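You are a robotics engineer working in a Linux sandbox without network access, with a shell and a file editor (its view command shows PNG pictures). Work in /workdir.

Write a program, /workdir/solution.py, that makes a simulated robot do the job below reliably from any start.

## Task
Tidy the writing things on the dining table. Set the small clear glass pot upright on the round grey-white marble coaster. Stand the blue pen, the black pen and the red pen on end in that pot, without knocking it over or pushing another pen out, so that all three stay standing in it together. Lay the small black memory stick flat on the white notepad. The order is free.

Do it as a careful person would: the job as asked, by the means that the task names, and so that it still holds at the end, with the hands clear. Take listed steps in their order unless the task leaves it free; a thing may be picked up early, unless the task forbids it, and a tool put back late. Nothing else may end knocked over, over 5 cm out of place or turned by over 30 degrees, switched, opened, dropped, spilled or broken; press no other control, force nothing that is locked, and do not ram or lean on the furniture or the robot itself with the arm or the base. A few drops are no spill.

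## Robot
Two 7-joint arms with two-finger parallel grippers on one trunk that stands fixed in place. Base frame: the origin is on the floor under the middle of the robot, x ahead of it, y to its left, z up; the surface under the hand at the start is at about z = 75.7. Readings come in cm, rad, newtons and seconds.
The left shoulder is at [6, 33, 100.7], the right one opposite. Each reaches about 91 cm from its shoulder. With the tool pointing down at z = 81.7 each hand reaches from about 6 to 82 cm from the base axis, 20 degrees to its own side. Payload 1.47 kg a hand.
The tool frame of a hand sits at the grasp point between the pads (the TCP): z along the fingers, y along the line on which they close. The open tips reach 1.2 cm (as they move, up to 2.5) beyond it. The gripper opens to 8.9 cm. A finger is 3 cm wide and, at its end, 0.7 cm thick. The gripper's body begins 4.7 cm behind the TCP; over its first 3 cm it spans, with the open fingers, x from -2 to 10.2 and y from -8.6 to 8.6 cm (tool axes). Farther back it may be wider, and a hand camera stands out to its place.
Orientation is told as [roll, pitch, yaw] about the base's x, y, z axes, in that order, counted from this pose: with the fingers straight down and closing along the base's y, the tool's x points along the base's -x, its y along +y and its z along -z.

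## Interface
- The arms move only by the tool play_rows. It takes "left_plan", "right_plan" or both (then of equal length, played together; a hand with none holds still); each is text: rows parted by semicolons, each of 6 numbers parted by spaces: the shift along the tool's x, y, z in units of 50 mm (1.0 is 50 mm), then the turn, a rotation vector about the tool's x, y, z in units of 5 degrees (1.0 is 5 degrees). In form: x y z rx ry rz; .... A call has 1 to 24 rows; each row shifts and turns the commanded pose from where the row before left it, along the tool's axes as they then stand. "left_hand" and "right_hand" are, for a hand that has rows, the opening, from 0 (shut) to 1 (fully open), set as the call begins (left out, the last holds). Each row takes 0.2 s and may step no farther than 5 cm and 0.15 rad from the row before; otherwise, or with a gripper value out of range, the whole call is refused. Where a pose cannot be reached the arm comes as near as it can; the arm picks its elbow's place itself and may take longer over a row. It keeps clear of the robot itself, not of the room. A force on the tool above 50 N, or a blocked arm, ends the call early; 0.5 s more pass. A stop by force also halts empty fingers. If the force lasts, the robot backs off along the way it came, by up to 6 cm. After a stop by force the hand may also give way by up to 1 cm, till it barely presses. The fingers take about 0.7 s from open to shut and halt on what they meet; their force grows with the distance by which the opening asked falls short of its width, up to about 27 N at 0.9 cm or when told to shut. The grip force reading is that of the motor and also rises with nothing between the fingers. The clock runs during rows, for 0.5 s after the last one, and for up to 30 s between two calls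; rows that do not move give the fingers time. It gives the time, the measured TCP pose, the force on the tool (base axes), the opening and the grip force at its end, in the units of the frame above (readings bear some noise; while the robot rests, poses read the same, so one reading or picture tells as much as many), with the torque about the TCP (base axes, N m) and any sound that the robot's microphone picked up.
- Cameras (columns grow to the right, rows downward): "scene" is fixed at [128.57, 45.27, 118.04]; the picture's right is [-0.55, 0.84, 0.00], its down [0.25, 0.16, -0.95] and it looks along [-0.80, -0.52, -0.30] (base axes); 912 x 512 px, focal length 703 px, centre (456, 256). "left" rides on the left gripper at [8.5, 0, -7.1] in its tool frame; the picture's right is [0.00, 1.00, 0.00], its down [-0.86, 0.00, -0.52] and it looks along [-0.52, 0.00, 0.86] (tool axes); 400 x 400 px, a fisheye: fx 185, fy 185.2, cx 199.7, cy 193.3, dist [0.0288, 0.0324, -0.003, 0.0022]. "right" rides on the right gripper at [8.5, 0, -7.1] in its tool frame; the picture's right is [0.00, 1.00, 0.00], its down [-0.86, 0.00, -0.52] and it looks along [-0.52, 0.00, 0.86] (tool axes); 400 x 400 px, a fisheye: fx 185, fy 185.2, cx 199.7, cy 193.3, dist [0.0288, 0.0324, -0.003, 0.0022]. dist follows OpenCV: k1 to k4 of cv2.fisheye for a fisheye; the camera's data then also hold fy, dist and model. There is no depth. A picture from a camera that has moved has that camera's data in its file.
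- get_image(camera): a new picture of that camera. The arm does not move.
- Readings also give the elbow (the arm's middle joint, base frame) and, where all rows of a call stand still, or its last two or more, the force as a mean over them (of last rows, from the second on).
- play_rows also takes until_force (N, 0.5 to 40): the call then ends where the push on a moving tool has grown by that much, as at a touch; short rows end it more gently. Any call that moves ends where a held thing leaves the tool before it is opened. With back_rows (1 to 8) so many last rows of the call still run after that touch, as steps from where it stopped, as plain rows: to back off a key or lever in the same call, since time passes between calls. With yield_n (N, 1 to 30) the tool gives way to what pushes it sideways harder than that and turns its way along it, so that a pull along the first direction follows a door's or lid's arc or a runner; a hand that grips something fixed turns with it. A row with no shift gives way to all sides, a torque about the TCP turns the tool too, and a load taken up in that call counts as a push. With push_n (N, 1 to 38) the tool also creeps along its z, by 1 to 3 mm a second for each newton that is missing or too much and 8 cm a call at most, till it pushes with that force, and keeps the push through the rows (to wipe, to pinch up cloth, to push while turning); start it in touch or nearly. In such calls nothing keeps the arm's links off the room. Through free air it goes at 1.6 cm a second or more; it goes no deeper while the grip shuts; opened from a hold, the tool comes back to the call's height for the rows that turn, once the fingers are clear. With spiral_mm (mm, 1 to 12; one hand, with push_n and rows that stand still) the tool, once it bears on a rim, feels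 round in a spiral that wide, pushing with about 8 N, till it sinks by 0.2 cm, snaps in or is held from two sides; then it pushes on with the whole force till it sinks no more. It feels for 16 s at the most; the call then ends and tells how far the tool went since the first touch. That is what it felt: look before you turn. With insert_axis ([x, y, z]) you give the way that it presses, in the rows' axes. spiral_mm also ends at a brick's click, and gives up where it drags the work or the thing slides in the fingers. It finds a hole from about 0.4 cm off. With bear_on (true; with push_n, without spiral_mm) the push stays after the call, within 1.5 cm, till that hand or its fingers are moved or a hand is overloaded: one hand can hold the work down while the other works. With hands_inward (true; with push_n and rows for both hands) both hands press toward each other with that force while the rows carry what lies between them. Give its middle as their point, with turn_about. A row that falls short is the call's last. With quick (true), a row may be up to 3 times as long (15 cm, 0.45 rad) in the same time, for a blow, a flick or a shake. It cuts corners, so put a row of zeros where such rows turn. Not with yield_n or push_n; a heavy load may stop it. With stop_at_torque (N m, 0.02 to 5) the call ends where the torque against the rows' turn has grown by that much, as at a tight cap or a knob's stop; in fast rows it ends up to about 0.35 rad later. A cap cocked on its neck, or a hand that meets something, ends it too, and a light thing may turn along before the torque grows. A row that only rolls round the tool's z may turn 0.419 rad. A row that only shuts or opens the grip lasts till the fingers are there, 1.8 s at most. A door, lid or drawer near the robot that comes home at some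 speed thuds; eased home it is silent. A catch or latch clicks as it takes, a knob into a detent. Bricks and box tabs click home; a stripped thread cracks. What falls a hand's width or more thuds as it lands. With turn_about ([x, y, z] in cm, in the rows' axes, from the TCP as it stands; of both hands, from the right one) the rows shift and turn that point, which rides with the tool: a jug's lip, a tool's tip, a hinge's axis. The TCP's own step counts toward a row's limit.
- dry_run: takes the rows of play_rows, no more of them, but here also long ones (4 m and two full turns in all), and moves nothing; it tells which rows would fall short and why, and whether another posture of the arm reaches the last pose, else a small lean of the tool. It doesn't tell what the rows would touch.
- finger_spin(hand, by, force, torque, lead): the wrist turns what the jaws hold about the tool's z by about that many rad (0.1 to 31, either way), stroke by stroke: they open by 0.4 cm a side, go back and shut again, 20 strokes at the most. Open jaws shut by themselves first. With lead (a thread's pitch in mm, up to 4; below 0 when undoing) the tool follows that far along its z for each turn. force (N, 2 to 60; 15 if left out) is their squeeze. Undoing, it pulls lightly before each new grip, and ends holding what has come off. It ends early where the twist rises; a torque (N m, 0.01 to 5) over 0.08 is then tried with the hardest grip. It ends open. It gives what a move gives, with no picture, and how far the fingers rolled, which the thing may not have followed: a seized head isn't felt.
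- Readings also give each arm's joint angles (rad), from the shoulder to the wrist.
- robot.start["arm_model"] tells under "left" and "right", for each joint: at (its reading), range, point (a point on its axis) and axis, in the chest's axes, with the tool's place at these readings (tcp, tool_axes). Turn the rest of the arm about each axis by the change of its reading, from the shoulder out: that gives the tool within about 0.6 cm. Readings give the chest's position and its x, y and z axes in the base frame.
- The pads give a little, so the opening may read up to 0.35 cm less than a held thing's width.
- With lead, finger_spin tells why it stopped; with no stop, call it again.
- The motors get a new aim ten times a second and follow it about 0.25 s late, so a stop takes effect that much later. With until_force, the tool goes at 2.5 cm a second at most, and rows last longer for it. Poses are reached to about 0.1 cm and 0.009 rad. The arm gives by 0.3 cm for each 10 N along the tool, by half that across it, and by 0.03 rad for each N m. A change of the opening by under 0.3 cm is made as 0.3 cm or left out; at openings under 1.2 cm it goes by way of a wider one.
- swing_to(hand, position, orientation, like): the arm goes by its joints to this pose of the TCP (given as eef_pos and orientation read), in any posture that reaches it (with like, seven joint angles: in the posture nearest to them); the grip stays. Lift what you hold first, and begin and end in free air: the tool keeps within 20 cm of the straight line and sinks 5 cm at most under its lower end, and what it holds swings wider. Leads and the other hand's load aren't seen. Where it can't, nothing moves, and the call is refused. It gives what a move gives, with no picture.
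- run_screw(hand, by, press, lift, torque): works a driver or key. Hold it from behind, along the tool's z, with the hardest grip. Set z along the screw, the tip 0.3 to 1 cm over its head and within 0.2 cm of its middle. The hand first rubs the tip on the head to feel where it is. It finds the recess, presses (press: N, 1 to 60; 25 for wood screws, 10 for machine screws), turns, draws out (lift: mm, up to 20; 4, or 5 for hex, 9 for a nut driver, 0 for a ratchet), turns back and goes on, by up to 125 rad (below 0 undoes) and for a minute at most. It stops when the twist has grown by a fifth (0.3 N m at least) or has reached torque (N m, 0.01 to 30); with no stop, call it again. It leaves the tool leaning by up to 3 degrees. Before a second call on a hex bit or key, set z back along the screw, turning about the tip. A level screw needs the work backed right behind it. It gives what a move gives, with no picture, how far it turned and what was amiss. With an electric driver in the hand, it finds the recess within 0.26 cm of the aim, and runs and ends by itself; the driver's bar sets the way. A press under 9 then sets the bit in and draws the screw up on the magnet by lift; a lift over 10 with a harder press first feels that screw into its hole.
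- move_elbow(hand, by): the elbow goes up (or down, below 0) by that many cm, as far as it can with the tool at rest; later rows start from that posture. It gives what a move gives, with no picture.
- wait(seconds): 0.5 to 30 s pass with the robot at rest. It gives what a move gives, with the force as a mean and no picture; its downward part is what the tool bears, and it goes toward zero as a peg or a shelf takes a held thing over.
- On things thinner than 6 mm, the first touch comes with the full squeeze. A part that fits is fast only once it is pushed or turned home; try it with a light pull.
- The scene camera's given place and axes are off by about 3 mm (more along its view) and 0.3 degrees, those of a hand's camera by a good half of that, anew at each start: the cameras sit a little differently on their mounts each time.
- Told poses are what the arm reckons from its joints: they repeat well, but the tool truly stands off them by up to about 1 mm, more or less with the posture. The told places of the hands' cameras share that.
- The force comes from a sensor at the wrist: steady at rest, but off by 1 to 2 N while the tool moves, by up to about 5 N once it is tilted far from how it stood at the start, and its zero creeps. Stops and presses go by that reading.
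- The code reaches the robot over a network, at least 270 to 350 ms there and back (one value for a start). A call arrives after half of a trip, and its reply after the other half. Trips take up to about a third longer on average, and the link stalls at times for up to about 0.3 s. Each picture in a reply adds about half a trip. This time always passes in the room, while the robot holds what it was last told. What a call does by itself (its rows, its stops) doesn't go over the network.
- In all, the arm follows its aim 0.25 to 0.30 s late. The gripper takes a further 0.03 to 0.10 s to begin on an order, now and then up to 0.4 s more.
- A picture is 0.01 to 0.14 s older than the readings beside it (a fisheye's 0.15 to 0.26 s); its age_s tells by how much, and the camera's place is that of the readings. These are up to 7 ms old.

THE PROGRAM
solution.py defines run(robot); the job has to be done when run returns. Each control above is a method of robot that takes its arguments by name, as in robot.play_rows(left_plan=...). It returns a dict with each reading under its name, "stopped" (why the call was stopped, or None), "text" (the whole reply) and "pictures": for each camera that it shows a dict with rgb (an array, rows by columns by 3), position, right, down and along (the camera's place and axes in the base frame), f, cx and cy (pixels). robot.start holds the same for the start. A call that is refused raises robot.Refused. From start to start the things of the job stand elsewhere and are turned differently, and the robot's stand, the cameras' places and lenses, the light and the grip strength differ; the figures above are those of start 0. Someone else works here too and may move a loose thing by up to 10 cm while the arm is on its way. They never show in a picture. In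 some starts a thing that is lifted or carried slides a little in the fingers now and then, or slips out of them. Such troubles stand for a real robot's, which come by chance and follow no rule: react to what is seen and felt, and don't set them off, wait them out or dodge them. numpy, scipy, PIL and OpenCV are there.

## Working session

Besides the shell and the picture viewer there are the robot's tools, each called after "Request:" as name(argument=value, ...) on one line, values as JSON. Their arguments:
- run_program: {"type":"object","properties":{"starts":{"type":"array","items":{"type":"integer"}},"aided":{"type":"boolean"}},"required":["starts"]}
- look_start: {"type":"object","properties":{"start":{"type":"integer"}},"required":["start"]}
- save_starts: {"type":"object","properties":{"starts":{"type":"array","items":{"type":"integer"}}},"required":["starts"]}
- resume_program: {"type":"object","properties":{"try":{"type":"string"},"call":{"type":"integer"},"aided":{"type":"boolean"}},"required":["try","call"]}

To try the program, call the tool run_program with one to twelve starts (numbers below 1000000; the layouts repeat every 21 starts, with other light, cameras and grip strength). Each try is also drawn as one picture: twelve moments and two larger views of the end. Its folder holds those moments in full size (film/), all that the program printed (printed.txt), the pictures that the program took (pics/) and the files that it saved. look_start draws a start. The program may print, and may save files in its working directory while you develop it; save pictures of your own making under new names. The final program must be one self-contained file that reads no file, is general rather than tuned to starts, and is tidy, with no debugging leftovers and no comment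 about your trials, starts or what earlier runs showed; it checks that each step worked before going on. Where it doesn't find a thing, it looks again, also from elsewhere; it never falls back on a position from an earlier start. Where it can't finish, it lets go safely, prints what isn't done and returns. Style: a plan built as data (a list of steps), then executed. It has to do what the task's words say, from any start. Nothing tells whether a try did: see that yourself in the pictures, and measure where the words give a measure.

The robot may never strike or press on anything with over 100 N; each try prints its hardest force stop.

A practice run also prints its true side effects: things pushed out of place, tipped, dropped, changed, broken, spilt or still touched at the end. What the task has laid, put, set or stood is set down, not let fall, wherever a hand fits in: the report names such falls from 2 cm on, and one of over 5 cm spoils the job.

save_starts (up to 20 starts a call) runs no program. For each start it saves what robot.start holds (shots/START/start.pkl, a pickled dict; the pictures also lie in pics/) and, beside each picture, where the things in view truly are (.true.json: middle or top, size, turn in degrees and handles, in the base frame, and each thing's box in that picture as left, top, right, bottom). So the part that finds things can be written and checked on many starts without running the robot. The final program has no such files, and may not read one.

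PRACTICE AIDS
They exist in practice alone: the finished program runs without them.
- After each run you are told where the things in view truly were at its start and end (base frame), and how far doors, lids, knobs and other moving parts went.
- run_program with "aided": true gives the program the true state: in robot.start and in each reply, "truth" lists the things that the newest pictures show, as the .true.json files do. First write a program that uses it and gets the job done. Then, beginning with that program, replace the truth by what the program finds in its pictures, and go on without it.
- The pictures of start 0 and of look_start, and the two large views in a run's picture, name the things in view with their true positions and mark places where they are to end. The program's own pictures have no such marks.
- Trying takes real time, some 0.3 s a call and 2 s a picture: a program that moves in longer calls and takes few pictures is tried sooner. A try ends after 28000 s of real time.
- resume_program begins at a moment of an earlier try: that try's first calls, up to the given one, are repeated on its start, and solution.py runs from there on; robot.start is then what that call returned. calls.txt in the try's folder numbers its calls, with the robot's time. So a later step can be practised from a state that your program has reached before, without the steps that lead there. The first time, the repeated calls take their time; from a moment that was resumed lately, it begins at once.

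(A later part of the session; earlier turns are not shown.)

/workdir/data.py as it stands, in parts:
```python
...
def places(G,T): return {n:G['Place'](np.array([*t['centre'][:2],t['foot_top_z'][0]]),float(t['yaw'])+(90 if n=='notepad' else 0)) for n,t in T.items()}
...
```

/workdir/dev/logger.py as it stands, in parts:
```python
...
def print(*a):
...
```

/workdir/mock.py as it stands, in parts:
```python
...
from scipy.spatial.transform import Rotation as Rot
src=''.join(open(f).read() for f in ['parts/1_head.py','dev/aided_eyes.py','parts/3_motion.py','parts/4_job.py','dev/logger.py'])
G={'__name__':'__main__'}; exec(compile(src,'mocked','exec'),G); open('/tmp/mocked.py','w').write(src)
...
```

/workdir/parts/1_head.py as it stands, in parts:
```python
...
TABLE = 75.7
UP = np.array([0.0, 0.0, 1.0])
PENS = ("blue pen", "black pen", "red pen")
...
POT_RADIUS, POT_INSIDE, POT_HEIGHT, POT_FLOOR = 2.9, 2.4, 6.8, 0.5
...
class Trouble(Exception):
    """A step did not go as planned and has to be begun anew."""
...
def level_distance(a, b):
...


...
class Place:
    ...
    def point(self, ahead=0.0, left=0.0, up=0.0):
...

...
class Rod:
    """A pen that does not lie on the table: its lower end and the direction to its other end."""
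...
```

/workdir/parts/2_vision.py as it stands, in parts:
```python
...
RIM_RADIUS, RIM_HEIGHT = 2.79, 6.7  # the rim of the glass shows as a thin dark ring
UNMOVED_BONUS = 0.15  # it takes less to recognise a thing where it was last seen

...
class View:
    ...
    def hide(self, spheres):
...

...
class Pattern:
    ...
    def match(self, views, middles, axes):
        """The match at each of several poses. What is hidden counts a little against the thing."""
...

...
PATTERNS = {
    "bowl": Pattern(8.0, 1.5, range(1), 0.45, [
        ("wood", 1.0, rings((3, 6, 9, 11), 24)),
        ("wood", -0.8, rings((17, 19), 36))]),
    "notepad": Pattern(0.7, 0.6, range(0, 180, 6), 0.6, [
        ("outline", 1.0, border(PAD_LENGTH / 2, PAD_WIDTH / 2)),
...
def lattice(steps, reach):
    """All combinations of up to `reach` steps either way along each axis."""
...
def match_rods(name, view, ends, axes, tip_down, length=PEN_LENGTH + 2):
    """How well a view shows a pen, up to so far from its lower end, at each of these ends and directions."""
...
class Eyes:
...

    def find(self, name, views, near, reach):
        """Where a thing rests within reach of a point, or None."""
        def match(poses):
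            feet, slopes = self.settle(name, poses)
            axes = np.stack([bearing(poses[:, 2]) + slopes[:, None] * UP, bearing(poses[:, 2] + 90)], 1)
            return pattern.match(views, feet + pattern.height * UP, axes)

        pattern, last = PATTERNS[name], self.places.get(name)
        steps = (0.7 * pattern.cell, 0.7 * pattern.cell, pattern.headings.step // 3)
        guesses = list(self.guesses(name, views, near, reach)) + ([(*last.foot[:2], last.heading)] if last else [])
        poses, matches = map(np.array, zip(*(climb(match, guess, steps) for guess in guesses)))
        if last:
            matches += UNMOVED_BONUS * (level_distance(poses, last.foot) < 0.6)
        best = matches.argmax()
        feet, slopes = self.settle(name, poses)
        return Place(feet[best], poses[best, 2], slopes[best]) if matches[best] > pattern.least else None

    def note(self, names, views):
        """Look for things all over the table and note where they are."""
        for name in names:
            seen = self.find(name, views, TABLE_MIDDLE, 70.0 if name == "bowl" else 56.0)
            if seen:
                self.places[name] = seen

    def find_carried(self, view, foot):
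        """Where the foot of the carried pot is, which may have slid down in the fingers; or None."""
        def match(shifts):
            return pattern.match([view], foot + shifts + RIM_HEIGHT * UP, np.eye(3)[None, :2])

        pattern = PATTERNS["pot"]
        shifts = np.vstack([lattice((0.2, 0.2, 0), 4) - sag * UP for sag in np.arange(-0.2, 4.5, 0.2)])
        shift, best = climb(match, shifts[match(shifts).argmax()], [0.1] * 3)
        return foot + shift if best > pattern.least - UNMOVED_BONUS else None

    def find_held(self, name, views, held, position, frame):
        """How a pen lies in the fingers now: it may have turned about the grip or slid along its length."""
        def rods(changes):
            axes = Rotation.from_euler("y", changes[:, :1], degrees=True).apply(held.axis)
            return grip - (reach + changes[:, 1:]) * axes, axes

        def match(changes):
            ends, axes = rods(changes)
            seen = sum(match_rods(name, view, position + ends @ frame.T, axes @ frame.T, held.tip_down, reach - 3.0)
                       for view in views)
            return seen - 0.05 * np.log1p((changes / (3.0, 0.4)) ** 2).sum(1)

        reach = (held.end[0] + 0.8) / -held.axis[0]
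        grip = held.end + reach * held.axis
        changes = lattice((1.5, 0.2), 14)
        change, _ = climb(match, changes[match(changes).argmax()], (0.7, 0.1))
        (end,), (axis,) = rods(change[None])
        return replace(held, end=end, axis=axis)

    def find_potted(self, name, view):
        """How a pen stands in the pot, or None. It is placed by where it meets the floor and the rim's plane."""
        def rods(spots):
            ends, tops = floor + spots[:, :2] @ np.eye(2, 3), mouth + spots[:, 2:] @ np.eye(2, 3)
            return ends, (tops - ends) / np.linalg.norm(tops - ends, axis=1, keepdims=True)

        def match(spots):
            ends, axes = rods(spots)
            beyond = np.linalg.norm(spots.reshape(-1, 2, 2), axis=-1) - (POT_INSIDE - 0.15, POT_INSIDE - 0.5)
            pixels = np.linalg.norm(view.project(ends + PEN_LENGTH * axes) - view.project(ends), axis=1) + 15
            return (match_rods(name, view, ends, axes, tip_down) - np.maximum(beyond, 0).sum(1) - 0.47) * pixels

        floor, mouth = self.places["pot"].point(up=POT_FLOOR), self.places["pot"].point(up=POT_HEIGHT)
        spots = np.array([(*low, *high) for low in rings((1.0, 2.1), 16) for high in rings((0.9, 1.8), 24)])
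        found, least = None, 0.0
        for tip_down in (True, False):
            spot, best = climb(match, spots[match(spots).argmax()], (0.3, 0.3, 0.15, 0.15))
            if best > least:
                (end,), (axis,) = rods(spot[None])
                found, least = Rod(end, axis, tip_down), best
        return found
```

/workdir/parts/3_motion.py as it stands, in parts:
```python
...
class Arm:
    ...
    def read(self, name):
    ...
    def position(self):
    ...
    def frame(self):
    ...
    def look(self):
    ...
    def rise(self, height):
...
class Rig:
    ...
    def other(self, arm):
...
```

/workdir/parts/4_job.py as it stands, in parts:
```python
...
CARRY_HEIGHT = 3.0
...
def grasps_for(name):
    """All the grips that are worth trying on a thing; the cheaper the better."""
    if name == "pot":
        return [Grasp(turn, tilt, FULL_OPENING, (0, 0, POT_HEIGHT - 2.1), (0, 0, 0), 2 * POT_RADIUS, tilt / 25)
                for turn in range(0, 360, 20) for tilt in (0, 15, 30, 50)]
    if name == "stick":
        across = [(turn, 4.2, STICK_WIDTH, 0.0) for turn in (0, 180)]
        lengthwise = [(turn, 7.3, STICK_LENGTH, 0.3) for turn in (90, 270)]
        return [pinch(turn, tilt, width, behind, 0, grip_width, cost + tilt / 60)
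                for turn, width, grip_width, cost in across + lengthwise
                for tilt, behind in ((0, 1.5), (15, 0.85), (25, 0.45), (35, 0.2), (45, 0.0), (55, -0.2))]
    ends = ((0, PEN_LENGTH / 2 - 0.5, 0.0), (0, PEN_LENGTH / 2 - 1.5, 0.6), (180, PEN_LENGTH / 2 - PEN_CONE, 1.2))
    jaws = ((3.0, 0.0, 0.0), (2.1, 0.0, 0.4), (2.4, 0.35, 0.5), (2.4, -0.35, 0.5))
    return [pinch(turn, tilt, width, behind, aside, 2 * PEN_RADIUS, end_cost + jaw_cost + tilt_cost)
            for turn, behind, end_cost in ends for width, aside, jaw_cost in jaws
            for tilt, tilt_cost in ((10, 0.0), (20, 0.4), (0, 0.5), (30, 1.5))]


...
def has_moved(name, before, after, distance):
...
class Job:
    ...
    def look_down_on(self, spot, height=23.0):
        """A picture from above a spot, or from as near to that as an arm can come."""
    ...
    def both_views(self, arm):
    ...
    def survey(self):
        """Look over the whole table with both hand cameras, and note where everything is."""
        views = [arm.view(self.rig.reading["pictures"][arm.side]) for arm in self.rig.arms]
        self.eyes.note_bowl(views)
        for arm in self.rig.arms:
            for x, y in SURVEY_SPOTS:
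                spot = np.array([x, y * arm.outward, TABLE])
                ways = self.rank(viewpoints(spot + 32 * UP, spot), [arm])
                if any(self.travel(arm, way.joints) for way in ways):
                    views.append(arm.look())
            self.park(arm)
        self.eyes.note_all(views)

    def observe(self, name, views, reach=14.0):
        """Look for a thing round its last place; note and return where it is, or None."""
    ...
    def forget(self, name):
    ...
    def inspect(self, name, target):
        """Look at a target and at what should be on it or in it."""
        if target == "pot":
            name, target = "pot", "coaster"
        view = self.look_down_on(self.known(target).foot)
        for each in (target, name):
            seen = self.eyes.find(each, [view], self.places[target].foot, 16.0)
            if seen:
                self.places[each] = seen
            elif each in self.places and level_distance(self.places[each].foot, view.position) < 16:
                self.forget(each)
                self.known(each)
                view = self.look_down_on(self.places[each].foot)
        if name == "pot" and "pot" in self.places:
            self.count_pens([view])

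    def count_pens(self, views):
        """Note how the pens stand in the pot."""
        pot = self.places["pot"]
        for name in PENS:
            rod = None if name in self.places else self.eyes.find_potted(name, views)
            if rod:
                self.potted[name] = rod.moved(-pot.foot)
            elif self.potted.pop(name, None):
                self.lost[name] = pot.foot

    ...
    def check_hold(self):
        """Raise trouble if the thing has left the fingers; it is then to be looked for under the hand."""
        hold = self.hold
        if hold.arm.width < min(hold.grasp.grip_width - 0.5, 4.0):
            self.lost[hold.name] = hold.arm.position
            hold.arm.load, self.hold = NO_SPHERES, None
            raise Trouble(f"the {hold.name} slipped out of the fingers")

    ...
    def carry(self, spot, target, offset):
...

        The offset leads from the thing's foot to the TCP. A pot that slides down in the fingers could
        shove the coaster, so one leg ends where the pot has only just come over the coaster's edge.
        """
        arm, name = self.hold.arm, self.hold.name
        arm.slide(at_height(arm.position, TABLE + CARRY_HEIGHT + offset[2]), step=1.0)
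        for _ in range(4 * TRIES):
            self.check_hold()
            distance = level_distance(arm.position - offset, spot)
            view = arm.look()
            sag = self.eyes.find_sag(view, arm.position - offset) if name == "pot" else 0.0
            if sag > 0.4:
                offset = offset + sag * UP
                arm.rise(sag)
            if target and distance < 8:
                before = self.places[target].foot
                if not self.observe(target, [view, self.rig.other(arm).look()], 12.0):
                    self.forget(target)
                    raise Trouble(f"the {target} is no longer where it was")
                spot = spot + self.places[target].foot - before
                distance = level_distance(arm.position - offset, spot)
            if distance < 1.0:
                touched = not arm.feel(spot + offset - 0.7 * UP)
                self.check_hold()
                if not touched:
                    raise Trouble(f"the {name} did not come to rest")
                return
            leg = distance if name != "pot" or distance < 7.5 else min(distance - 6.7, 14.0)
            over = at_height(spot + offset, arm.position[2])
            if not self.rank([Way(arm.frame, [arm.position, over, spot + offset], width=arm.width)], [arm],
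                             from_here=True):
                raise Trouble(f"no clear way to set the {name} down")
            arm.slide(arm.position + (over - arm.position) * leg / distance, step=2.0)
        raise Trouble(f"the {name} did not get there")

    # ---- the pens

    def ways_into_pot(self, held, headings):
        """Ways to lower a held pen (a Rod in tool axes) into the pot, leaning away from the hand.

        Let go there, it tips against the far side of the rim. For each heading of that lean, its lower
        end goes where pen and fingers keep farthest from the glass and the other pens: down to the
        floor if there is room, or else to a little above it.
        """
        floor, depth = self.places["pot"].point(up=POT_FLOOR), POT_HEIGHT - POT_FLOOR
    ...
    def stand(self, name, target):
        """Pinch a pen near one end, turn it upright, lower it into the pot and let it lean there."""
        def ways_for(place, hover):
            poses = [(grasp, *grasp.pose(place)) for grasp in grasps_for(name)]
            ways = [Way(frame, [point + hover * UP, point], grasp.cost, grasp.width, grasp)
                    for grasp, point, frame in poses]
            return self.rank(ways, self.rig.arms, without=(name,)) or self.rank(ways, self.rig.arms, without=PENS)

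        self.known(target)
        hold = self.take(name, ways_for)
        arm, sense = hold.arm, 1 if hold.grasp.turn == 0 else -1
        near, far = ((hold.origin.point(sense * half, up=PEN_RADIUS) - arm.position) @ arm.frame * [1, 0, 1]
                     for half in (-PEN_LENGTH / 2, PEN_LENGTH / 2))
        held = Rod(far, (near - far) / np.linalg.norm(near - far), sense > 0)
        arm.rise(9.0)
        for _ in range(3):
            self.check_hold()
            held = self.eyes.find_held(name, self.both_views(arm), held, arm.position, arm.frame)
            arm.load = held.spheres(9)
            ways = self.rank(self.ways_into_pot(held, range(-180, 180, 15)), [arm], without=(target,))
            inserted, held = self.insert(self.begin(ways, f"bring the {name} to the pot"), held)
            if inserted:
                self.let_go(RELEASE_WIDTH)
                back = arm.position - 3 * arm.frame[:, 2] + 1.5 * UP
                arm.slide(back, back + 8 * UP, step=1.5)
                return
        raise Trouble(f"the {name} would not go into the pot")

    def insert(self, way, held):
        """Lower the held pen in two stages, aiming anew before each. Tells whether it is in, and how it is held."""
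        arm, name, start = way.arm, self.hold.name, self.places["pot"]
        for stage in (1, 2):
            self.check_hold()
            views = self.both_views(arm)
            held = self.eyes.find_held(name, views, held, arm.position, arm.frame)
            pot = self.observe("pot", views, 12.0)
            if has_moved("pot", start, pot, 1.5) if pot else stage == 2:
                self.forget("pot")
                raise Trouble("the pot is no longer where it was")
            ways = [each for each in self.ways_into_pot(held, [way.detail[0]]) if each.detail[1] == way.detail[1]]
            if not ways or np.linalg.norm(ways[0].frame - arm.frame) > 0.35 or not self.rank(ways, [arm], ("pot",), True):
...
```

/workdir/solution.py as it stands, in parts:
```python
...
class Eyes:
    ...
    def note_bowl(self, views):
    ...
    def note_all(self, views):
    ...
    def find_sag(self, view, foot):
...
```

View /workdir/v/l.jpg

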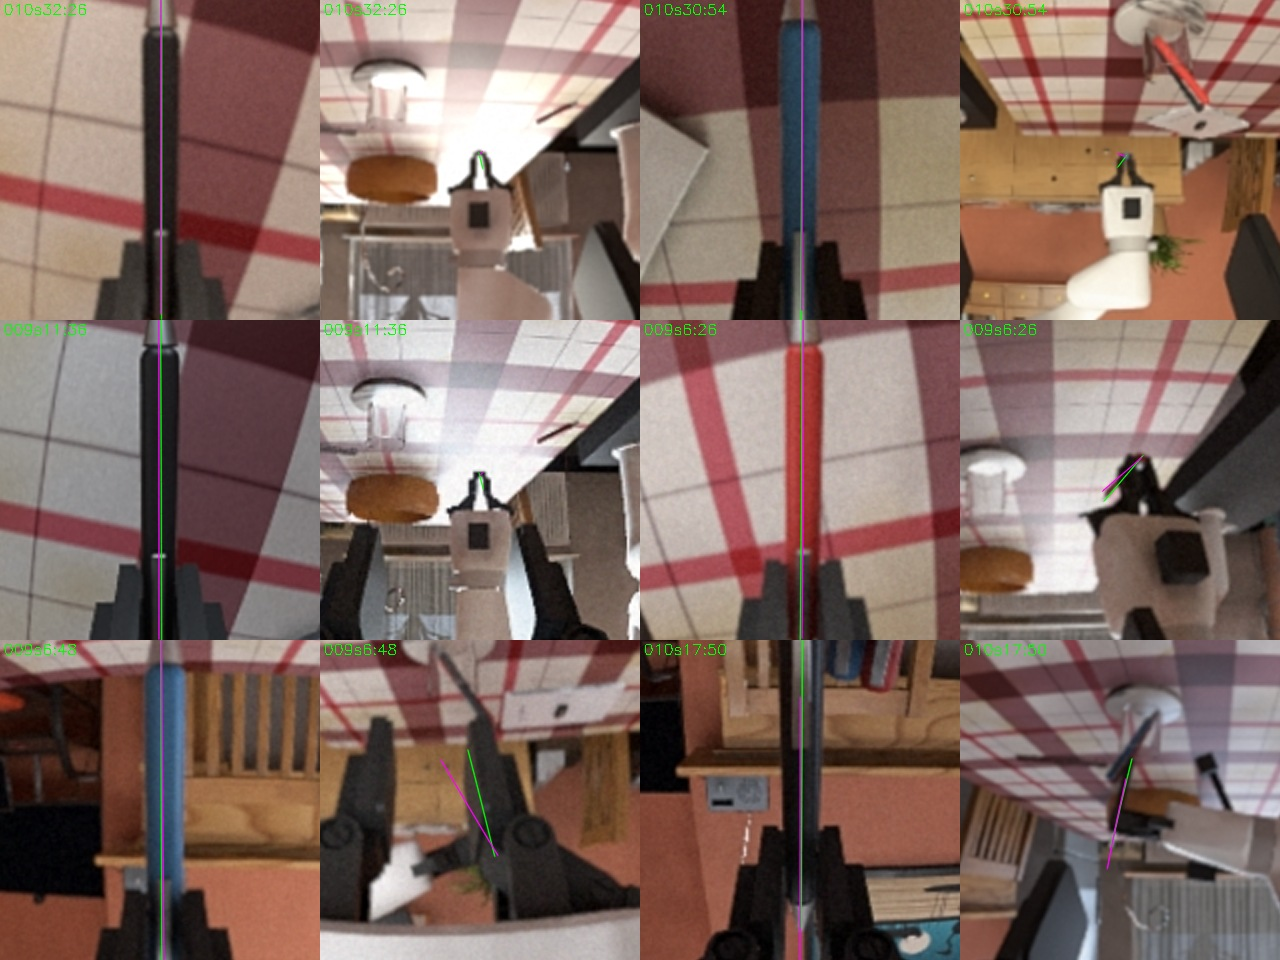

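```bash
cd /workdir && grep -h "  held \|  sag" runs/0{09,10}*/trace.txt runs/009*/printed.txt 2>/dev/null | sort -u | head -50; OMP_NUM_THREADS=1 python ov.py coaster 009s5:17 010s20:19 010s20:21 009s14:17 009s11:18 009s6:20
```

```text
   held black pen expected [ 8.78 -0.    3.77] [-0.98 -0.   -0.17] true [8.57 0.07 4.75] [-0.94  0.   -0.34]
   held black pen expected [ 8.8  -0.    3.82] [-0.98  0.   -0.17] true [8.54 0.14 4.67] [-0.94  0.   -0.34]
   held black pen expected [ 8.81 -0.    3.73] [-0.98  0.   -0.17] true [8.45 0.05 4.89] [-0.94 -0.   -0.34]
   held black pen expected [0.55 0.   8.32] [ 0.38 -0.   -0.93] true [-2.98  0.07  1.55] [ 0.98 -0.    0.19]
   held black pen expected [0.79 0.   8.33] [ 0.36  0.   -0.93] true [-3.01 -0.03  1.69] [ 0.98 -0.    0.2 ]
   held black pen expected [0.82 0.   8.31] [ 0.36  0.   -0.93] true [-3.08 -0.01  1.57] [ 0.98 -0.01  0.2 ]
   held black pen expected [4.93 0.   8.34] [-0.34  0.   -0.94] true [-2.39  0.05  5.71] [ 0.87  0.   -0.5 ]
   held black pen expected [6.55 0.   7.32] [-0.64  0.   -0.77] true [0.57 0.11 8.3 ] [ 0.38 -0.   -0.93]
   held black pen expected [6.64 0.   7.31] [-0.63 -0.   -0.77] true [ 0.81 -0.01  8.34] [ 0.36  0.01 -0.93]
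   held black pen expected [6.78 0.   7.4 ] [-0.64  0.   -0.77] true [0.74 0.01 8.35] [ 0.36  0.   -0.93]
   held black pen expected [8.06 0.   5.68] [-0.86  0.   -0.5 ] true [4.95 0.09 8.36] [-0.34  0.01 -0.94]
   held black pen expected [8.45 0.   4.89] [-0.94 -0.   -0.34] true [6.45 0.05 7.48] [-0.61  0.   -0.79]
   held black pen expected [8.54 0.   4.67] [-0.94  0.   -0.34] true [6.7  0.14 7.29] [-0.64 -0.01 -0.77]
   held black pen expected [8.57 0.   4.75] [-0.94  0.   -0.34] true [6.81 0.05 7.4 ] [-0.64  0.   -0.77]
   held black pen expected [8.79 0.   3.82] [-0.98  0.   -0.18] true [8.09 0.14 5.67] [-0.87  0.01 -0.5 ]
   held black pen expected [9.71 0.   4.91] [-0.94 -0.   -0.34] true [9.91 0.01 3.64] [-0.99  0.01 -0.13]
   held black pen expected [9.89 0.   3.9 ] [-0.99 -0.   -0.17] true [9.71 0.07 4.91] [-0.94 -0.   -0.34]
   held black pen expected [9.94 0.   4.02] [-0.99  0.   -0.17] true [9.77 0.05 4.8 ] [-0.97  0.   -0.24]
   held black pen expected [9.95 0.   4.06] [-0.98  0.   -0.2 ] true [ 9.98 -0.11  4.48] [-0.98  0.   -0.22]
   held blue pen expected [ 4.98 -0.    8.38] [-0.35  0.   -0.94] true [-2.39  0.01  5.79] [ 0.86 -0.01 -0.5 ]
   held blue pen expected [ 5.75 -0.    7.21] [-0.5  -0.   -0.87] true [-1.84 -0.01  5.85] [ 0.76  0.   -0.64]
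   held blue pen expected [ 5.84 -0.    7.16] [-0.5  -0.   -0.87] true [-1.81 -0.04  5.77] [ 0.77  0.   -0.64]
   held blue pen expected [ 5.85 -0.    7.15] [-0.51  0.   -0.86] true [-1.77 -0.03  5.85] [ 0.76 -0.   -0.65]
   held blue pen expected [ 5.85 -0.    7.21] [-0.5   0.   -0.87] true [-1.78  0.03  5.85] [ 0.77 -0.01 -0.64]
   held blue pen expected [ 5.92 -0.    7.23] [-0.5   0.   -0.87] true [-1.57  0.02  6.  ] [ 0.75  0.   -0.66]
   held blue pen expected [ 5.93 -0.    7.14] [-0.51  0.   -0.86] true [-1.73  0.08  5.96] [ 0.76 -0.01 -0.65]
   held blue pen expected [ 5.93 -0.    7.16] [-0.5   0.   -0.87] true [-1.58  0.07  5.88] [ 0.77  0.   -0.64]
   held blue pen expected [ 5.94 -0.    7.13] [-0.5   0.   -0.86] true [-1.75 -0.01  5.92] [ 0.76  0.   -0.65]
   held blue pen expected [ 5.95 -0.    6.99] [-0.53  0.   -0.85] true [-1.5   0.03  6.26] [ 0.7   0.   -0.71]
   held blue pen expected [ 6.   -0.    7.04] [-0.52  0.   -0.85] true [-1.51 -0.    6.07] [ 0.73 -0.01 -0.69]
   held blue pen expected [ 6.02 -0.    7.14] [-0.51  0.   -0.86] true [-1.61  0.01  6.04] [ 0.76  0.   -0.64]
   held blue pen expected [ 6.02 -0.    7.26] [-0.5   0.   -0.87] true [-1.68 -0.    5.83] [ 0.76 -0.   -0.65]
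   held blue pen expected [ 6.03 -0.    7.17] [-0.5   0.   -0.86] true [-1.67  0.08  5.88] [ 0.76 -0.   -0.65]
   held blue pen expected [ 8.1  -0.    5.74] [-0.87 -0.   -0.5 ] true [ 4.99 -0.07  8.4 ] [-0.35  0.   -0.94]
   held blue pen expected [ 8.35 -0.    3.99] [-0.94 -0.   -0.34] true [ 5.86 -0.02  7.14] [-0.51  0.01 -0.86]
   held blue pen expected [ 8.36 -0.    4.02] [-0.94  0.   -0.34] true [ 5.82 -0.06  7.17] [-0.5  -0.   -0.87]
   held blue pen expected [ 8.37 -0.    3.94] [-0.95  0.   -0.32] true [ 5.94 -0.01  6.98] [-0.53  0.   -0.85]
   held blue pen expected [ 8.43 -0.    3.98] [-0.94 -0.   -0.34] true [5.8  0.04 7.08] [-0.5  -0.   -0.87]
   held blue pen expected [ 8.45 -0.    4.03] [-0.94  0.   -0.35] true [ 5.77 -0.01  7.15] [-0.5   0.   -0.87]
   held blue pen expected [ 8.5  -0.    4.02] [-0.94  0.   -0.34] true [5.9  0.03 7.1 ] [-0.51 -0.01 -0.86]
   held blue pen expected [ 8.55 -0.    4.01] [-0.94  0.   -0.34] true [ 5.87 -0.07  7.15] [-0.5   0.   -0.87]
   held blue pen expected [ 8.56 -0.    4.09] [-0.94 -0.   -0.34] true [5.96 0.08 7.23] [-0.5  -0.01 -0.87]
   held blue pen expected [ 8.58 -0.    4.04] [-0.94  0.   -0.34] true [ 5.94 -0.04  7.13] [-0.5   0.   -0.87]
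   held blue pen expected [ 8.61 -0.    4.  ] [-0.94  0.   -0.34] true [ 5.96 -0.13  7.17] [-0.51  0.   -0.86]
   held blue pen expected [ 8.63 -0.    3.97] [-0.94 -0.   -0.34] true [ 6.04 -0.07  7.14] [-0.5   0.   -0.86]
   held blue pen expected [ 8.65 -0.    3.97] [-0.94  0.   -0.34] true [ 6.04 -0.12  7.19] [-0.5   0.01 -0.86]
   held blue pen expected [ 8.74 -0.    2.01] [-1. -0. -0.] true [8.41 0.04 3.96] [-0.94 -0.   -0.34]
   held blue pen expected [ 8.77 -0.    1.92] [-1.  0.  0.] true [ 8.36 -0.05  3.94] [-0.95  0.   -0.32]
   held blue pen expected [ 8.78 -0.    2.03] [-1.  0. -0.] true [8.44 0.02 3.98] [-0.94 -0.01 -0.34]
   held blue pen expected [ 8.82 -0.    2.02] [-1. -0. -0.] true [ 8.38 -0.05  4.03] [-0.94  0.01 -0.35]
```

View /workdir/v/l.jpg

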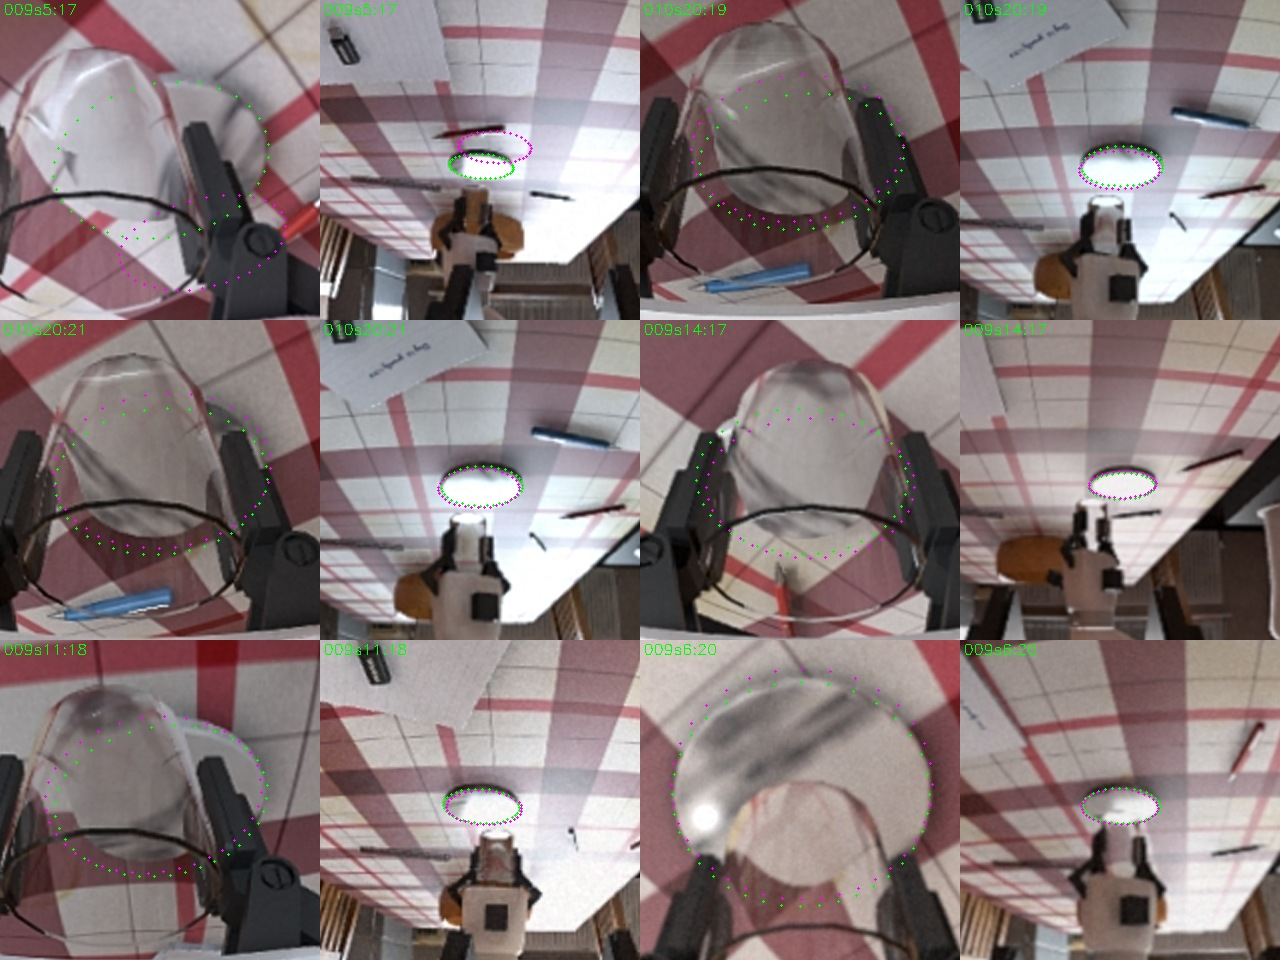

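```bash
cd /workdir && grep  "  held \|  sag" runs/010*/trace.txt | head -30; grep -h "in tool" runs/010_start{19,29}/trace.txt | head -50
```

```text
runs/010_start15/trace.txt:   held red pen expected [9.87 0.   3.97] [-0.99  0.   -0.17] true [9.83 0.04 4.5 ] [-0.98 -0.   -0.21]
runs/010_start15/trace.txt:   held blue pen expected [9.88 0.   3.96] [-0.99 -0.   -0.17] true [ 9.84 -0.01  4.7 ] [-0.97 -0.   -0.24]
runs/010_start17/trace.txt:   sag 2.16
runs/010_start22/trace.txt:   sag 3.05
runs/010_start23/trace.txt:   sag 3.1
runs/010_start23/trace.txt:   held blue pen expected [10.08 -0.    3.93] [-0.99  0.   -0.17] true [ 9.94 -0.01  4.33] [-0.98  0.   -0.21]
runs/010_start29/trace.txt:   held black pen expected [9.95 0.   4.06] [-0.98  0.   -0.2 ] true [ 9.98 -0.11  4.48] [-0.98  0.   -0.22]
runs/010_start29/trace.txt:   held red pen expected [ 9.96 -0.    3.78] [-0.99 -0.   -0.17] true [ 9.56 -0.08  5.15] [-0.94 -0.   -0.34]
runs/010_start29/trace.txt:   held red pen expected [ 9.56 -0.    5.15] [-0.94 -0.   -0.34] true [ 9.97 -0.08  4.35] [-0.98 -0.   -0.2 ]
runs/010_start30/trace.txt:   sag 3.13
runs/010_start30/trace.txt:   held red pen expected [ 9.95 -0.    3.95] [-0.98 -0.   -0.17] true [ 9.74 -0.02  4.51] [-0.97  0.   -0.23]
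        * ('memory stick', 0) [69.1, 4.3, 79.2] -89.0 0 [78.7, 79.7]  in tool [-0.63  0.11  2.31]
        * ('memory stick', 0) [68.5, -29.0, 79.1] -89.0 1 [78.5, 79.6]  in tool [-0.54  0.06  2.41]
        * ('memory stick', 0) [68.5, -29.1, 77.0] -89.0 0 [76.5, 77.5]  in tool [-0.63 -0.02  2.42]
        * ('yoghurt pot', 0) [53.2, 29.1, 82.1] -143.0 0 [78.7, 85.5]  in tool [-0.01  0.05  1.28]
        * ('yoghurt pot', 0) [55.6, 15.4, 82.1] -143.0 0 [78.7, 85.5]  in tool [-0.01 -0.04  1.27]
        * ('yoghurt pot', 0) [55.9, 13.4, 82.1] -143.0 0 [78.7, 85.5]  in tool [-0.01 -0.04  1.28]
        * ('yoghurt pot', 0) [57.1, 6.8, 82.0] -143.0 0 [78.6, 85.4]  in tool [-0.    0.01  1.3 ]
        * ('yoghurt pot', 0) [57.1, 6.8, 80.3] -143.0 0 [76.9, 83.7]  in tool [-0.04  0.02  1.29]
        * ('pen', 1) [32.7, 14.9, 85.2] 169.0 0 [84.6, 85.8]  in tool [4.07 0.02 2.94]
        * ('pen', 1) [52.2, 8.5, 96.8] 162.0 46 [92.1, 101.5]  in tool [ 3.99 -0.06  3.02]
        * ('pen', 1) [61.7, 6.7, 95.3] -179.0 72 [89.4, 101.2]  in tool [ 4.09 -0.07  2.95]
        * ('pen', 1) [60.1, 6.8, 90.6] -179.0 72 [84.7, 96.5]  in tool [ 4.04 -0.03  3.03]
        * ('pen', 1) [58.3, 6.9, 84.5] 179.0 72 [78.6, 90.4]  in tool [ 4.09 -0.01  3.  ]
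        * ('pen', 1) [57.7, 6.8, 83.1] 179.0 72 [77.2, 89.0]  in tool [4.06 0.02 2.99]
        * ('pen', 1) [58.0, 6.8, 82.5] 178.0 57 [77.2, 87.8]  in tool [4.44 0.01 3.53]
        * ('pen', 0) [40.1, -14.8, 85.2] -139.0 0 [84.7, 85.8]  in tool [ 3.94 -0.04  2.96]
        * ('pen', 0) [59.8, 5.4, 96.2] 179.0 80 [90.1, 102.2]  in tool [ 3.88 -0.04  2.93]
        * ('pen', 0) [58.9, 5.4, 91.0] -178.0 80 [85.0, 97.0]  in tool [3.89 0.02 2.97]
        * ('pen', 0) [57.8, 5.3, 84.7] -178.0 80 [78.7, 90.7]  in tool [ 3.9  -0.02  2.98]
        * ('pen', 0) [57.5, 5.4, 83.3] -178.0 80 [77.3, 89.3]  in tool [3.89 0.05 2.96]
        * ('pen', 0) [58.1, 5.9, 82.7] -176.0 61 [77.1, 88.2]  in tool [4.22 0.44 3.74]
        * ('pen', 1) [58.0, 7.1, 82.5] -176.0 58 [77.1, 87.9]  in tool [4.44 1.64 3.71]
        * ('pen', 2) [25.4, 4.4, 85.2] -10.0 0 [84.6, 85.8]  in tool [ 4.08 -0.    2.88]
        * ('memory stick', 0) [69.6, 1.5, 79.2] -96.0 0 [78.7, 79.7]  in tool [-0.67 -0.05  2.32]
        * ('memory stick', 0) [73.7, -30.4, 79.2] -96.0 0 [78.7, 79.7]  in tool [-0.65 -0.01  2.33]
        * ('memory stick', 0) [73.9, -30.3, 77.0] -96.0 0 [76.5, 77.5]  in tool [-0.65 -0.01  2.37]
        * ('yoghurt pot', 0) [55.3, 31.7, 82.1] 139.0 0 [78.7, 85.6]  in tool [-0.02  0.03  1.41]
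        * ('yoghurt pot', 0) [57.7, 17.8, 82.1] 139.0 0 [78.7, 85.5]  in tool [-0.01  0.07  1.37]
        * ('yoghurt pot', 0) [59.9, 4.3, 82.2] 139.0 0 [78.8, 85.6]  in tool [0.   0.06 1.37]
        * ('yoghurt pot', 0) [61.0, -2.5, 82.2] 139.0 0 [78.8, 85.6]  in tool [-0.01  0.06  1.37]
        * ('yoghurt pot', 0) [61.0, -2.5, 80.3] 139.0 0 [76.9, 83.7]  in tool [-0.05  0.06  1.36]
        * ('pen', 1) [41.5, 9.6, 85.3] 67.0 1 [84.7, 85.9]  in tool [3.98 0.05 2.85]
        * ('pen', 1) [65.8, -2.5, 95.3] 180.0 73 [89.4, 101.2]  in tool [ 4.12 -0.1   3.17]
        * ('pen', 1) [64.0, -2.5, 90.6] -179.0 72 [84.7, 96.4]  in tool [ 4.08 -0.07  3.12]
        * ('pen', 1) [62.1, -2.5, 84.4] 179.0 72 [78.6, 90.3]  in tool [ 4.11 -0.11  3.21]
        * ('pen', 1) [61.6, -2.5, 83.1] 179.0 72 [77.2, 89.0]  in tool [ 4.1  -0.16  3.18]
        * ('pen', 1) [61.9, -2.4, 82.5] -180.0 57 [77.2, 87.8]  in tool [ 4.45 -0.06  3.75]
        * ('pen', 0) [53.3, -35.2, 85.3] -174.0 0 [84.7, 85.8]  in tool [2.82 0.01 2.72]
        * ('pen', 0) [61.1, -21.9, 96.7] -105.0 47 [93.6, 99.9]  in tool [ 2.85 -0.    2.78]
        * ('pen', 0) [63.6, -1.0, 96.1] 0.0 80 [90.1, 102.1]  in tool [2.88 0.   2.72]
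        * ('pen', 0) [62.6, -1.0, 91.0] 0.0 80 [85.0, 97.1]  in tool [ 2.9  -0.04  2.72]
        * ('pen', 0) [61.7, -1.0, 84.6] 1.0 80 [78.6, 90.6]  in tool [ 2.94 -0.01  2.76]
        * ('pen', 0) [61.5, -1.0, 83.3] 0.0 80 [77.3, 89.3]  in tool [2.87 0.01 2.77]
        * ('pen', 0) [62.1, -1.2, 83.2] -7.0 74 [77.3, 89.2]  in tool [ 2.75 -0.2   3.37]
        * ('pen', 2) [29.4, -22.1, 85.2] -171.0 0 [84.6, 85.7]  in tool [ 3.94 -0.01  2.85]
        * ('pen', 2) [36.4, -19.2, 85.2] -167.0 90 [84.6, 85.7]  in tool [ 4.03 -0.06  2.86]
        * ('pen', 2) [64.0, -3.9, 96.1] -179.0 90 [90.0, 102.1]  in tool [ 3.91 -0.09  3.13]
        * ('pen', 2) [62.5, -3.9, 90.9] 179.0 90 [85.0, 96.8]  in tool [ 4.08 -0.1   3.18]
        * ('pen', 2) [61.7, -3.8, 84.7] -179.0 90 [78.7, 90.7]  in tool [ 4.05 -0.03  3.24]
        * ('pen', 2) [61.3, -3.9, 83.3] -179.0 90 [77.3, 89.3]  in tool [ 4.04 -0.07  3.17]
```

```bash
cd /workdir && python - <<'EOF'
def sub(s,a,b):
    assert s.count(a)==1,(s.count(a),a); return s.replace(a,b)
p='parts/2_vision.py'; s=open(p).read()
s=sub(s,'UNMOVED_BONUS = 0.15  # it takes less to recognise a thing where it was last seen','EXPECTED_BONUS = 0.15  # it takes less to recognise a thing where it is expected')
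s=s.replace('UNMOVED_BONUS','EXPECTED_BONUS')
s=sub(s,'def find(self, name, views, near, reach):','def find(self, name, views, near, reach, bonus=0.0):')
s=sub(s,'if matches[best] > pattern.least else None','if matches[best] + bonus > pattern.least else None')
s=sub(s,'70.0 if name == "bowl" else 56.0)','70.0 if name == "bowl" else 56.0, EXPECTED_BONUS)')
s=sub(s,'''            seen = sum(match_rods(name, view, position + ends @ frame.T, axes @ frame.T, held.tip_down, reach - 3.0)
                       for view in views)
            return seen - 0.05 * np.log1p((changes / (3.0, 0.4)) ** 2).sum(1)
''','''            seen = [match_rods(name, view, position + ends @ frame.T, axes @ frame.T, held.tip_down, reach - 3.0)
                    for view in views]
            return np.maximum(seen, 0.3).sum(0) - 0.05 * np.log1p((changes / (3.0, 0.4)) ** 2).sum(1)
''')
s=sub(s,'lattice((1.5, 0.2), 14)','lattice((1.5, 0.1), 12)')
s=sub(s,'def find_potted(self, name, view):','def find_potted(self, name, view, expected):')
s=sub(s,'.sum(1) - 0.47) * pixels','.sum(1) - least) * pixels')
s=sub(s,'''        found, least = None, 0.0
        for tip_down in (True, False):
            spot, best = climb(match, spots[match(spots).argmax()], (0.3, 0.3, 0.15, 0.15))
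            if best > least:
                (end,), (axis,) = rods(spot[None])
                found, least = Rod(end, axis, tip_down), best
''','''        found, best, least = None, 0.0, PATTERNS[name].least - EXPECTED_BONUS * expected
        for tip_down in (True, False):
            spot, evidence = climb(match, spots[match(spots).argmax()], (0.3, 0.3, 0.15, 0.15))
            if evidence > best:
                (end,), (axis,) = rods(spot[None])
                found, best = Rod(end, axis, tip_down), evidence
''')
open(p,'w').write(s)

p='parts/4_job.py'; s=open(p).read()
s=sub(s,'self.eyes.note_bowl(views)','self.eyes.note(["bowl"], views)')
s=sub(s,'self.eyes.note_all(views)','self.eyes.note(PATTERNS, views)')
s=sub(s,'self.count_pens([view])','self.count_pens(view)')
s=sub(s,'''    def count_pens(self, views):
        """Note how the pens stand in the pot."""
        pot = self.places["pot"]
        for name in PENS:
            rod = None if name in self.places else self.eyes.find_potted(name, views)
''','''    def count_pens(self, view):
        """Note how the pens stand in the pot. One that is missed may be behind another, so look from the sides too."""
        pot = self.places["pot"]
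        for name in PENS:
            rod = None if name in self.places else self.eyes.find_potted(name, view, name in self.potted)
            for aside in (-9.0, 9.0):
                if name in self.potted and not rod:
                    rod = self.eyes.find_potted(name, self.look_down_on(pot.foot + (0, aside, 0)), True)
''')
s=sub(s,'''            distance = level_distance(arm.position - offset, spot)
            view = arm.look()
            sag = self.eyes.find_sag(view, arm.position - offset) if name == "pot" else 0.0
            if sag > 0.4:
                offset = offset + sag * UP
                arm.rise(sag)
            if target and distance < 8:
                before = self.places[target].foot
                if not self.observe(target, [view, self.rig.other(arm).look()], 12.0):
                    self.forget(target)
                    raise Trouble(f"the {target} is no longer where it was")
                spot = spot + self.places[target].foot - before
                distance = level_distance(arm.position - offset, spot)
            if distance < 1.0:
''','''            if name == "pot":
                offset = arm.position - self.eyes.find_carried(arm.look(), arm.position - offset)
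                arm.rise(TABLE + CARRY_HEIGHT + offset[2] - arm.position[2])
            if target and level_distance(arm.position - offset, spot) < 1.0:
                spot = spot + self.shift_of(target, arm.position - offset)
            distance = level_distance(arm.position - offset, spot)
            if distance < 1.0:
''')
s=sub(s,'''    # ---- the pens
''','''    def shift_of(self, target, foot):
        """How far a target has moved, seen past the thing that is held over it with its foot at this point."""
        views, before = self.both_views(self.hold.arm), self.places[target].foot
        if self.hold.name == "pot":
            for view in views:
                view.hide(np.array([(*(foot + up * UP), POT_RADIUS) for up in (1.5, 3.0, 5.0)]))
        if not self.observe(target, views, 12.0):
            self.forget(target)
            raise Trouble(f"the {target} is no longer where it was")
        return self.places[target].foot - before

    # ---- the pens
''')
s=sub(s,'''            held = self.eyes.find_held(name, self.both_views(arm), held, arm.position, arm.frame)
            arm.load''','''            arm.load''')
s=sub(s,'''arm, name, start = way.arm, self.hold.name, self.places["pot"]''','''arm, name, pot = way.arm, self.hold.name, self.places["pot"]''')
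s=sub(s,'''            pot = self.observe("pot", views, 12.0)
            if has_moved("pot", start, pot, 1.5) if pot else stage == 2:
''','''            seen = self.eyes.find("pot", views, pot.foot, 12.0) if stage == 2 else pot
            if not seen or has_moved("pot", pot, seen, 0.9):
''')
open(p,'w').write(s)
p='parts/2_vision.py'; s=open(p).read()
s=sub(s,'which may have slid down in the fingers; or None."""','which may have slid down in the fingers from this point."""')
s=sub(s,'if best > pattern.least - EXPECTED_BONUS else None','if best + EXPECTED_BONUS > pattern.least else foot')
open(p,'w').write(s)
EOF
cat >> dev/logger.py <<'EOF'
# vision trace
_climb=climb; _B=[]
def climb(*a):
    r=_climb(*a); _B.append(round(float(r[1]),2)); return r
def _wrap(n):
    f=getattr(Eyes,n)
    def g(self,*a):
        _B.clear(); r=f(self,*a)
        d=None if r is None else (r.foot.round(2).tolist(),round(float(r.heading),1),round(float(r.slope),2)) if isinstance(r,Place) else (r.end.round(2).tolist(),r.axis.round(2).tolist(),r.tip_down) if isinstance(r,Rod) else r.round(2).tolist()
        print('      ~',n,a[0] if isinstance(a[0],str) else '',d,sorted(_B)[::-1][:4]); return r
    setattr(Eyes,n,g)
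for _n in ('find','find_carried','find_held','find_potted'): _wrap(_n)
EOF
cat > build.sh <<'EOF'
#!/bin/bash
cd /workdir; cat parts/1_head.py parts/2_vision.py parts/3_motion.py parts/4_job.py > solution.py
[ "$1" = dev ] && cat dev/logger.py >> solution.py
python -c "import ast;ast.parse(open('solution.py').read())"; wc -l solution.py
EOF
chmod +x build.sh; ./build.sh dev
```

```text
1374 solution.py
```

Request:
run_program(starts=[40,41,42,43], aided=true)

```text
start 40: the program ran to its end; ended at 287 s after 145 calls; force stops 0; side effects: none; picture: runs/011_start40/film.png
truly, at the start (base frame, cm): yoghurt pot middle [53.2, 29.1, 79.1], turned -143.0 degrees; marble coaster middle [57.1, 6.8, 76.3], turned 93.0 degrees; pen middle [40.1, -14.8, 76.2], turned -139.0 degrees; pen middle [32.8, 14.9, 76.2], turned 169.0 degrees; pen middle [25.4, 4.4, 76.2], turned -10.0 degrees; memory stick middle [69.0, 4.3, 76.2], turned -89.0 degrees; notepad middle [68.5, -29.1, 76.1], turned 16.0 degrees
truly, at the end (base frame, cm): yoghurt pot middle [57.0, 7.1, 80.3], turned -142.0 degrees; marble coaster middle [57.1, 6.8, 76.3], turned 93.0 degrees; pen middle [57.9, 8.1, 82.7], turned 176.0 degrees; pen middle [57.9, 6.8, 82.5], turned 177.0 degrees; pen middle [57.7, 5.8, 82.9], turned -178.0 degrees; memory stick middle [68.6, -28.9, 77.0], turned -89.0 degrees; notepad middle [68.5, -29.1, 76.1], turned 16.0 degrees; fruit bowl middle [58.2, 58.7, 94.0], turned -54.0 degrees; comb middle [74.4, 28.7, 76.0], turned -17.0 degrees
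All done.
cpu 43.856056861

start 41: the program ran to its end; ended at 275 s after 134 calls; force stops 0; side effects: none; picture: runs/011_start41/film.png
truly, at the start (base frame, cm): yoghurt pot middle [56.9, 30.7, 79.1], turned 9.0 degrees; marble coaster middle [50.1, 2.9, 76.3], turned -163.0 degrees; pen middle [39.0, -8.7, 76.2], turned 168.0 degrees; pen middle [37.4, 27.0, 76.2], turned 115.0 degrees; pen middle [31.2, 11.4, 76.2], turned 29.0 degrees; memory stick middle [69.4, 2.9, 76.2], turned -90.0 degrees; notepad middle [62.0, -26.8, 76.1], turned 31.0 degrees
truly, at the end (base frame, cm): yoghurt pot middle [50.0, 3.0, 80.3], turned 9.0 degrees; marble coaster middle [50.1, 2.9, 76.3], turned -163.0 degrees; pen middle [50.9, 3.1, 82.5], turned -176.0 degrees; pen middle [50.4, 4.6, 83.2], turned -169.0 degrees; pen middle [51.0, 1.9, 82.8], turned -171.0 degrees; memory stick middle [61.9, -26.6, 77.0], turned -89.0 degrees; notepad middle [62.0, -26.8, 76.1], turned 31.0 degrees; fruit bowl middle [59.5, 57.5, 94.0], turned -55.0 degrees; comb middle [75.3, 27.2, 76.0], turned -18.0 degrees; lip balm middle [85.6, -19.3, 77.2], turned -90.0 degrees
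All done.
cpu 41.886673228

start 42: the program ran to its end; ended at 262 s after 127 calls; force stops 0; side effects: none; picture: runs/011_start42/film.png
truly, at the start (base frame, cm): yoghurt pot middle [45.4, 27.7, 79.1], turned 9.0 degrees; marble coaster middle [67.8, 2.5, 76.3], turned 70.0 degrees; pen middle [53.0, -36.1, 76.2], turned -63.0 degrees; pen middle [46.9, 3.8, 76.2], turned 30.0 degrees; pen middle [47.3, -10.6, 76.2], turned 98.0 degrees; memory stick middle [81.2, 0.5, 76.2], turned -93.0 degrees; notepad middle [70.8, -32.3, 76.1], turned 180.0 degrees
truly, at the end (base frame, cm): yoghurt pot middle [67.9, 2.5, 80.3], turned 8.0 degrees; marble coaster middle [67.8, 2.5, 76.3], turned 70.0 degrees; pen middle [68.8, 3.7, 82.8], turned 176.0 degrees; pen middle [68.9, 2.5, 82.5], turned 178.0 degrees; pen middle [68.7, 1.4, 82.8], turned -179.0 degrees; memory stick middle [70.7, -32.1, 77.0], turned -93.0 degrees; notepad middle [70.8, -32.3, 76.1], turned 180.0 degrees; fruit bowl middle [74.6, 55.6, 94.0], turned -58.0 degrees
All done.
cpu 39.909685676

start 43: the program ran to its end; ended at 311 s after 143 calls; force stops 0; side effects: none; picture: runs/011_start43/film.png
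truly, at the start (base frame, cm): yoghurt pot middle [50.4, 32.9, 79.1], turned 74.0 degrees; marble coaster middle [46.4, 15.5, 76.3], turned 158.0 degrees; pen middle [42.7, -29.7, 76.2], turned 89.0 degrees; pen middle [31.9, 21.8, 76.2], turned -68.0 degrees; pen middle [35.4, -20.3, 76.2], turned 10.0 degrees; memory stick middle [69.1, 6.3, 76.2], turned -88.0 degrees; notepad middle [55.4, -21.2, 76.1], turned 7.0 degrees
truly, at the end (base frame, cm): yoghurt pot middle [46.3, 15.6, 80.3], turned 75.0 degrees; marble coaster middle [46.4, 15.5, 76.3], turned 158.0 degrees; pen middle [47.1, 16.8, 82.8], turned -179.0 degrees; pen middle [47.2, 15.5, 82.5], turned -180.0 degrees; pen middle [47.3, 14.3, 83.3], turned 9.0 degrees; memory stick middle [55.4, -21.2, 77.0], turned -89.0 degrees; notepad middle [55.4, -21.2, 76.1], turned 7.0 degrees; fruit bowl middle [58.0, 60.7, 94.0], turned -53.0 degrees; comb middle [74.4, 30.7, 76.0], turned -16.0 degrees
the left arm was stopped on its way
the red pen slipped out of the fingers
All done.
cpu 46.003515708
```

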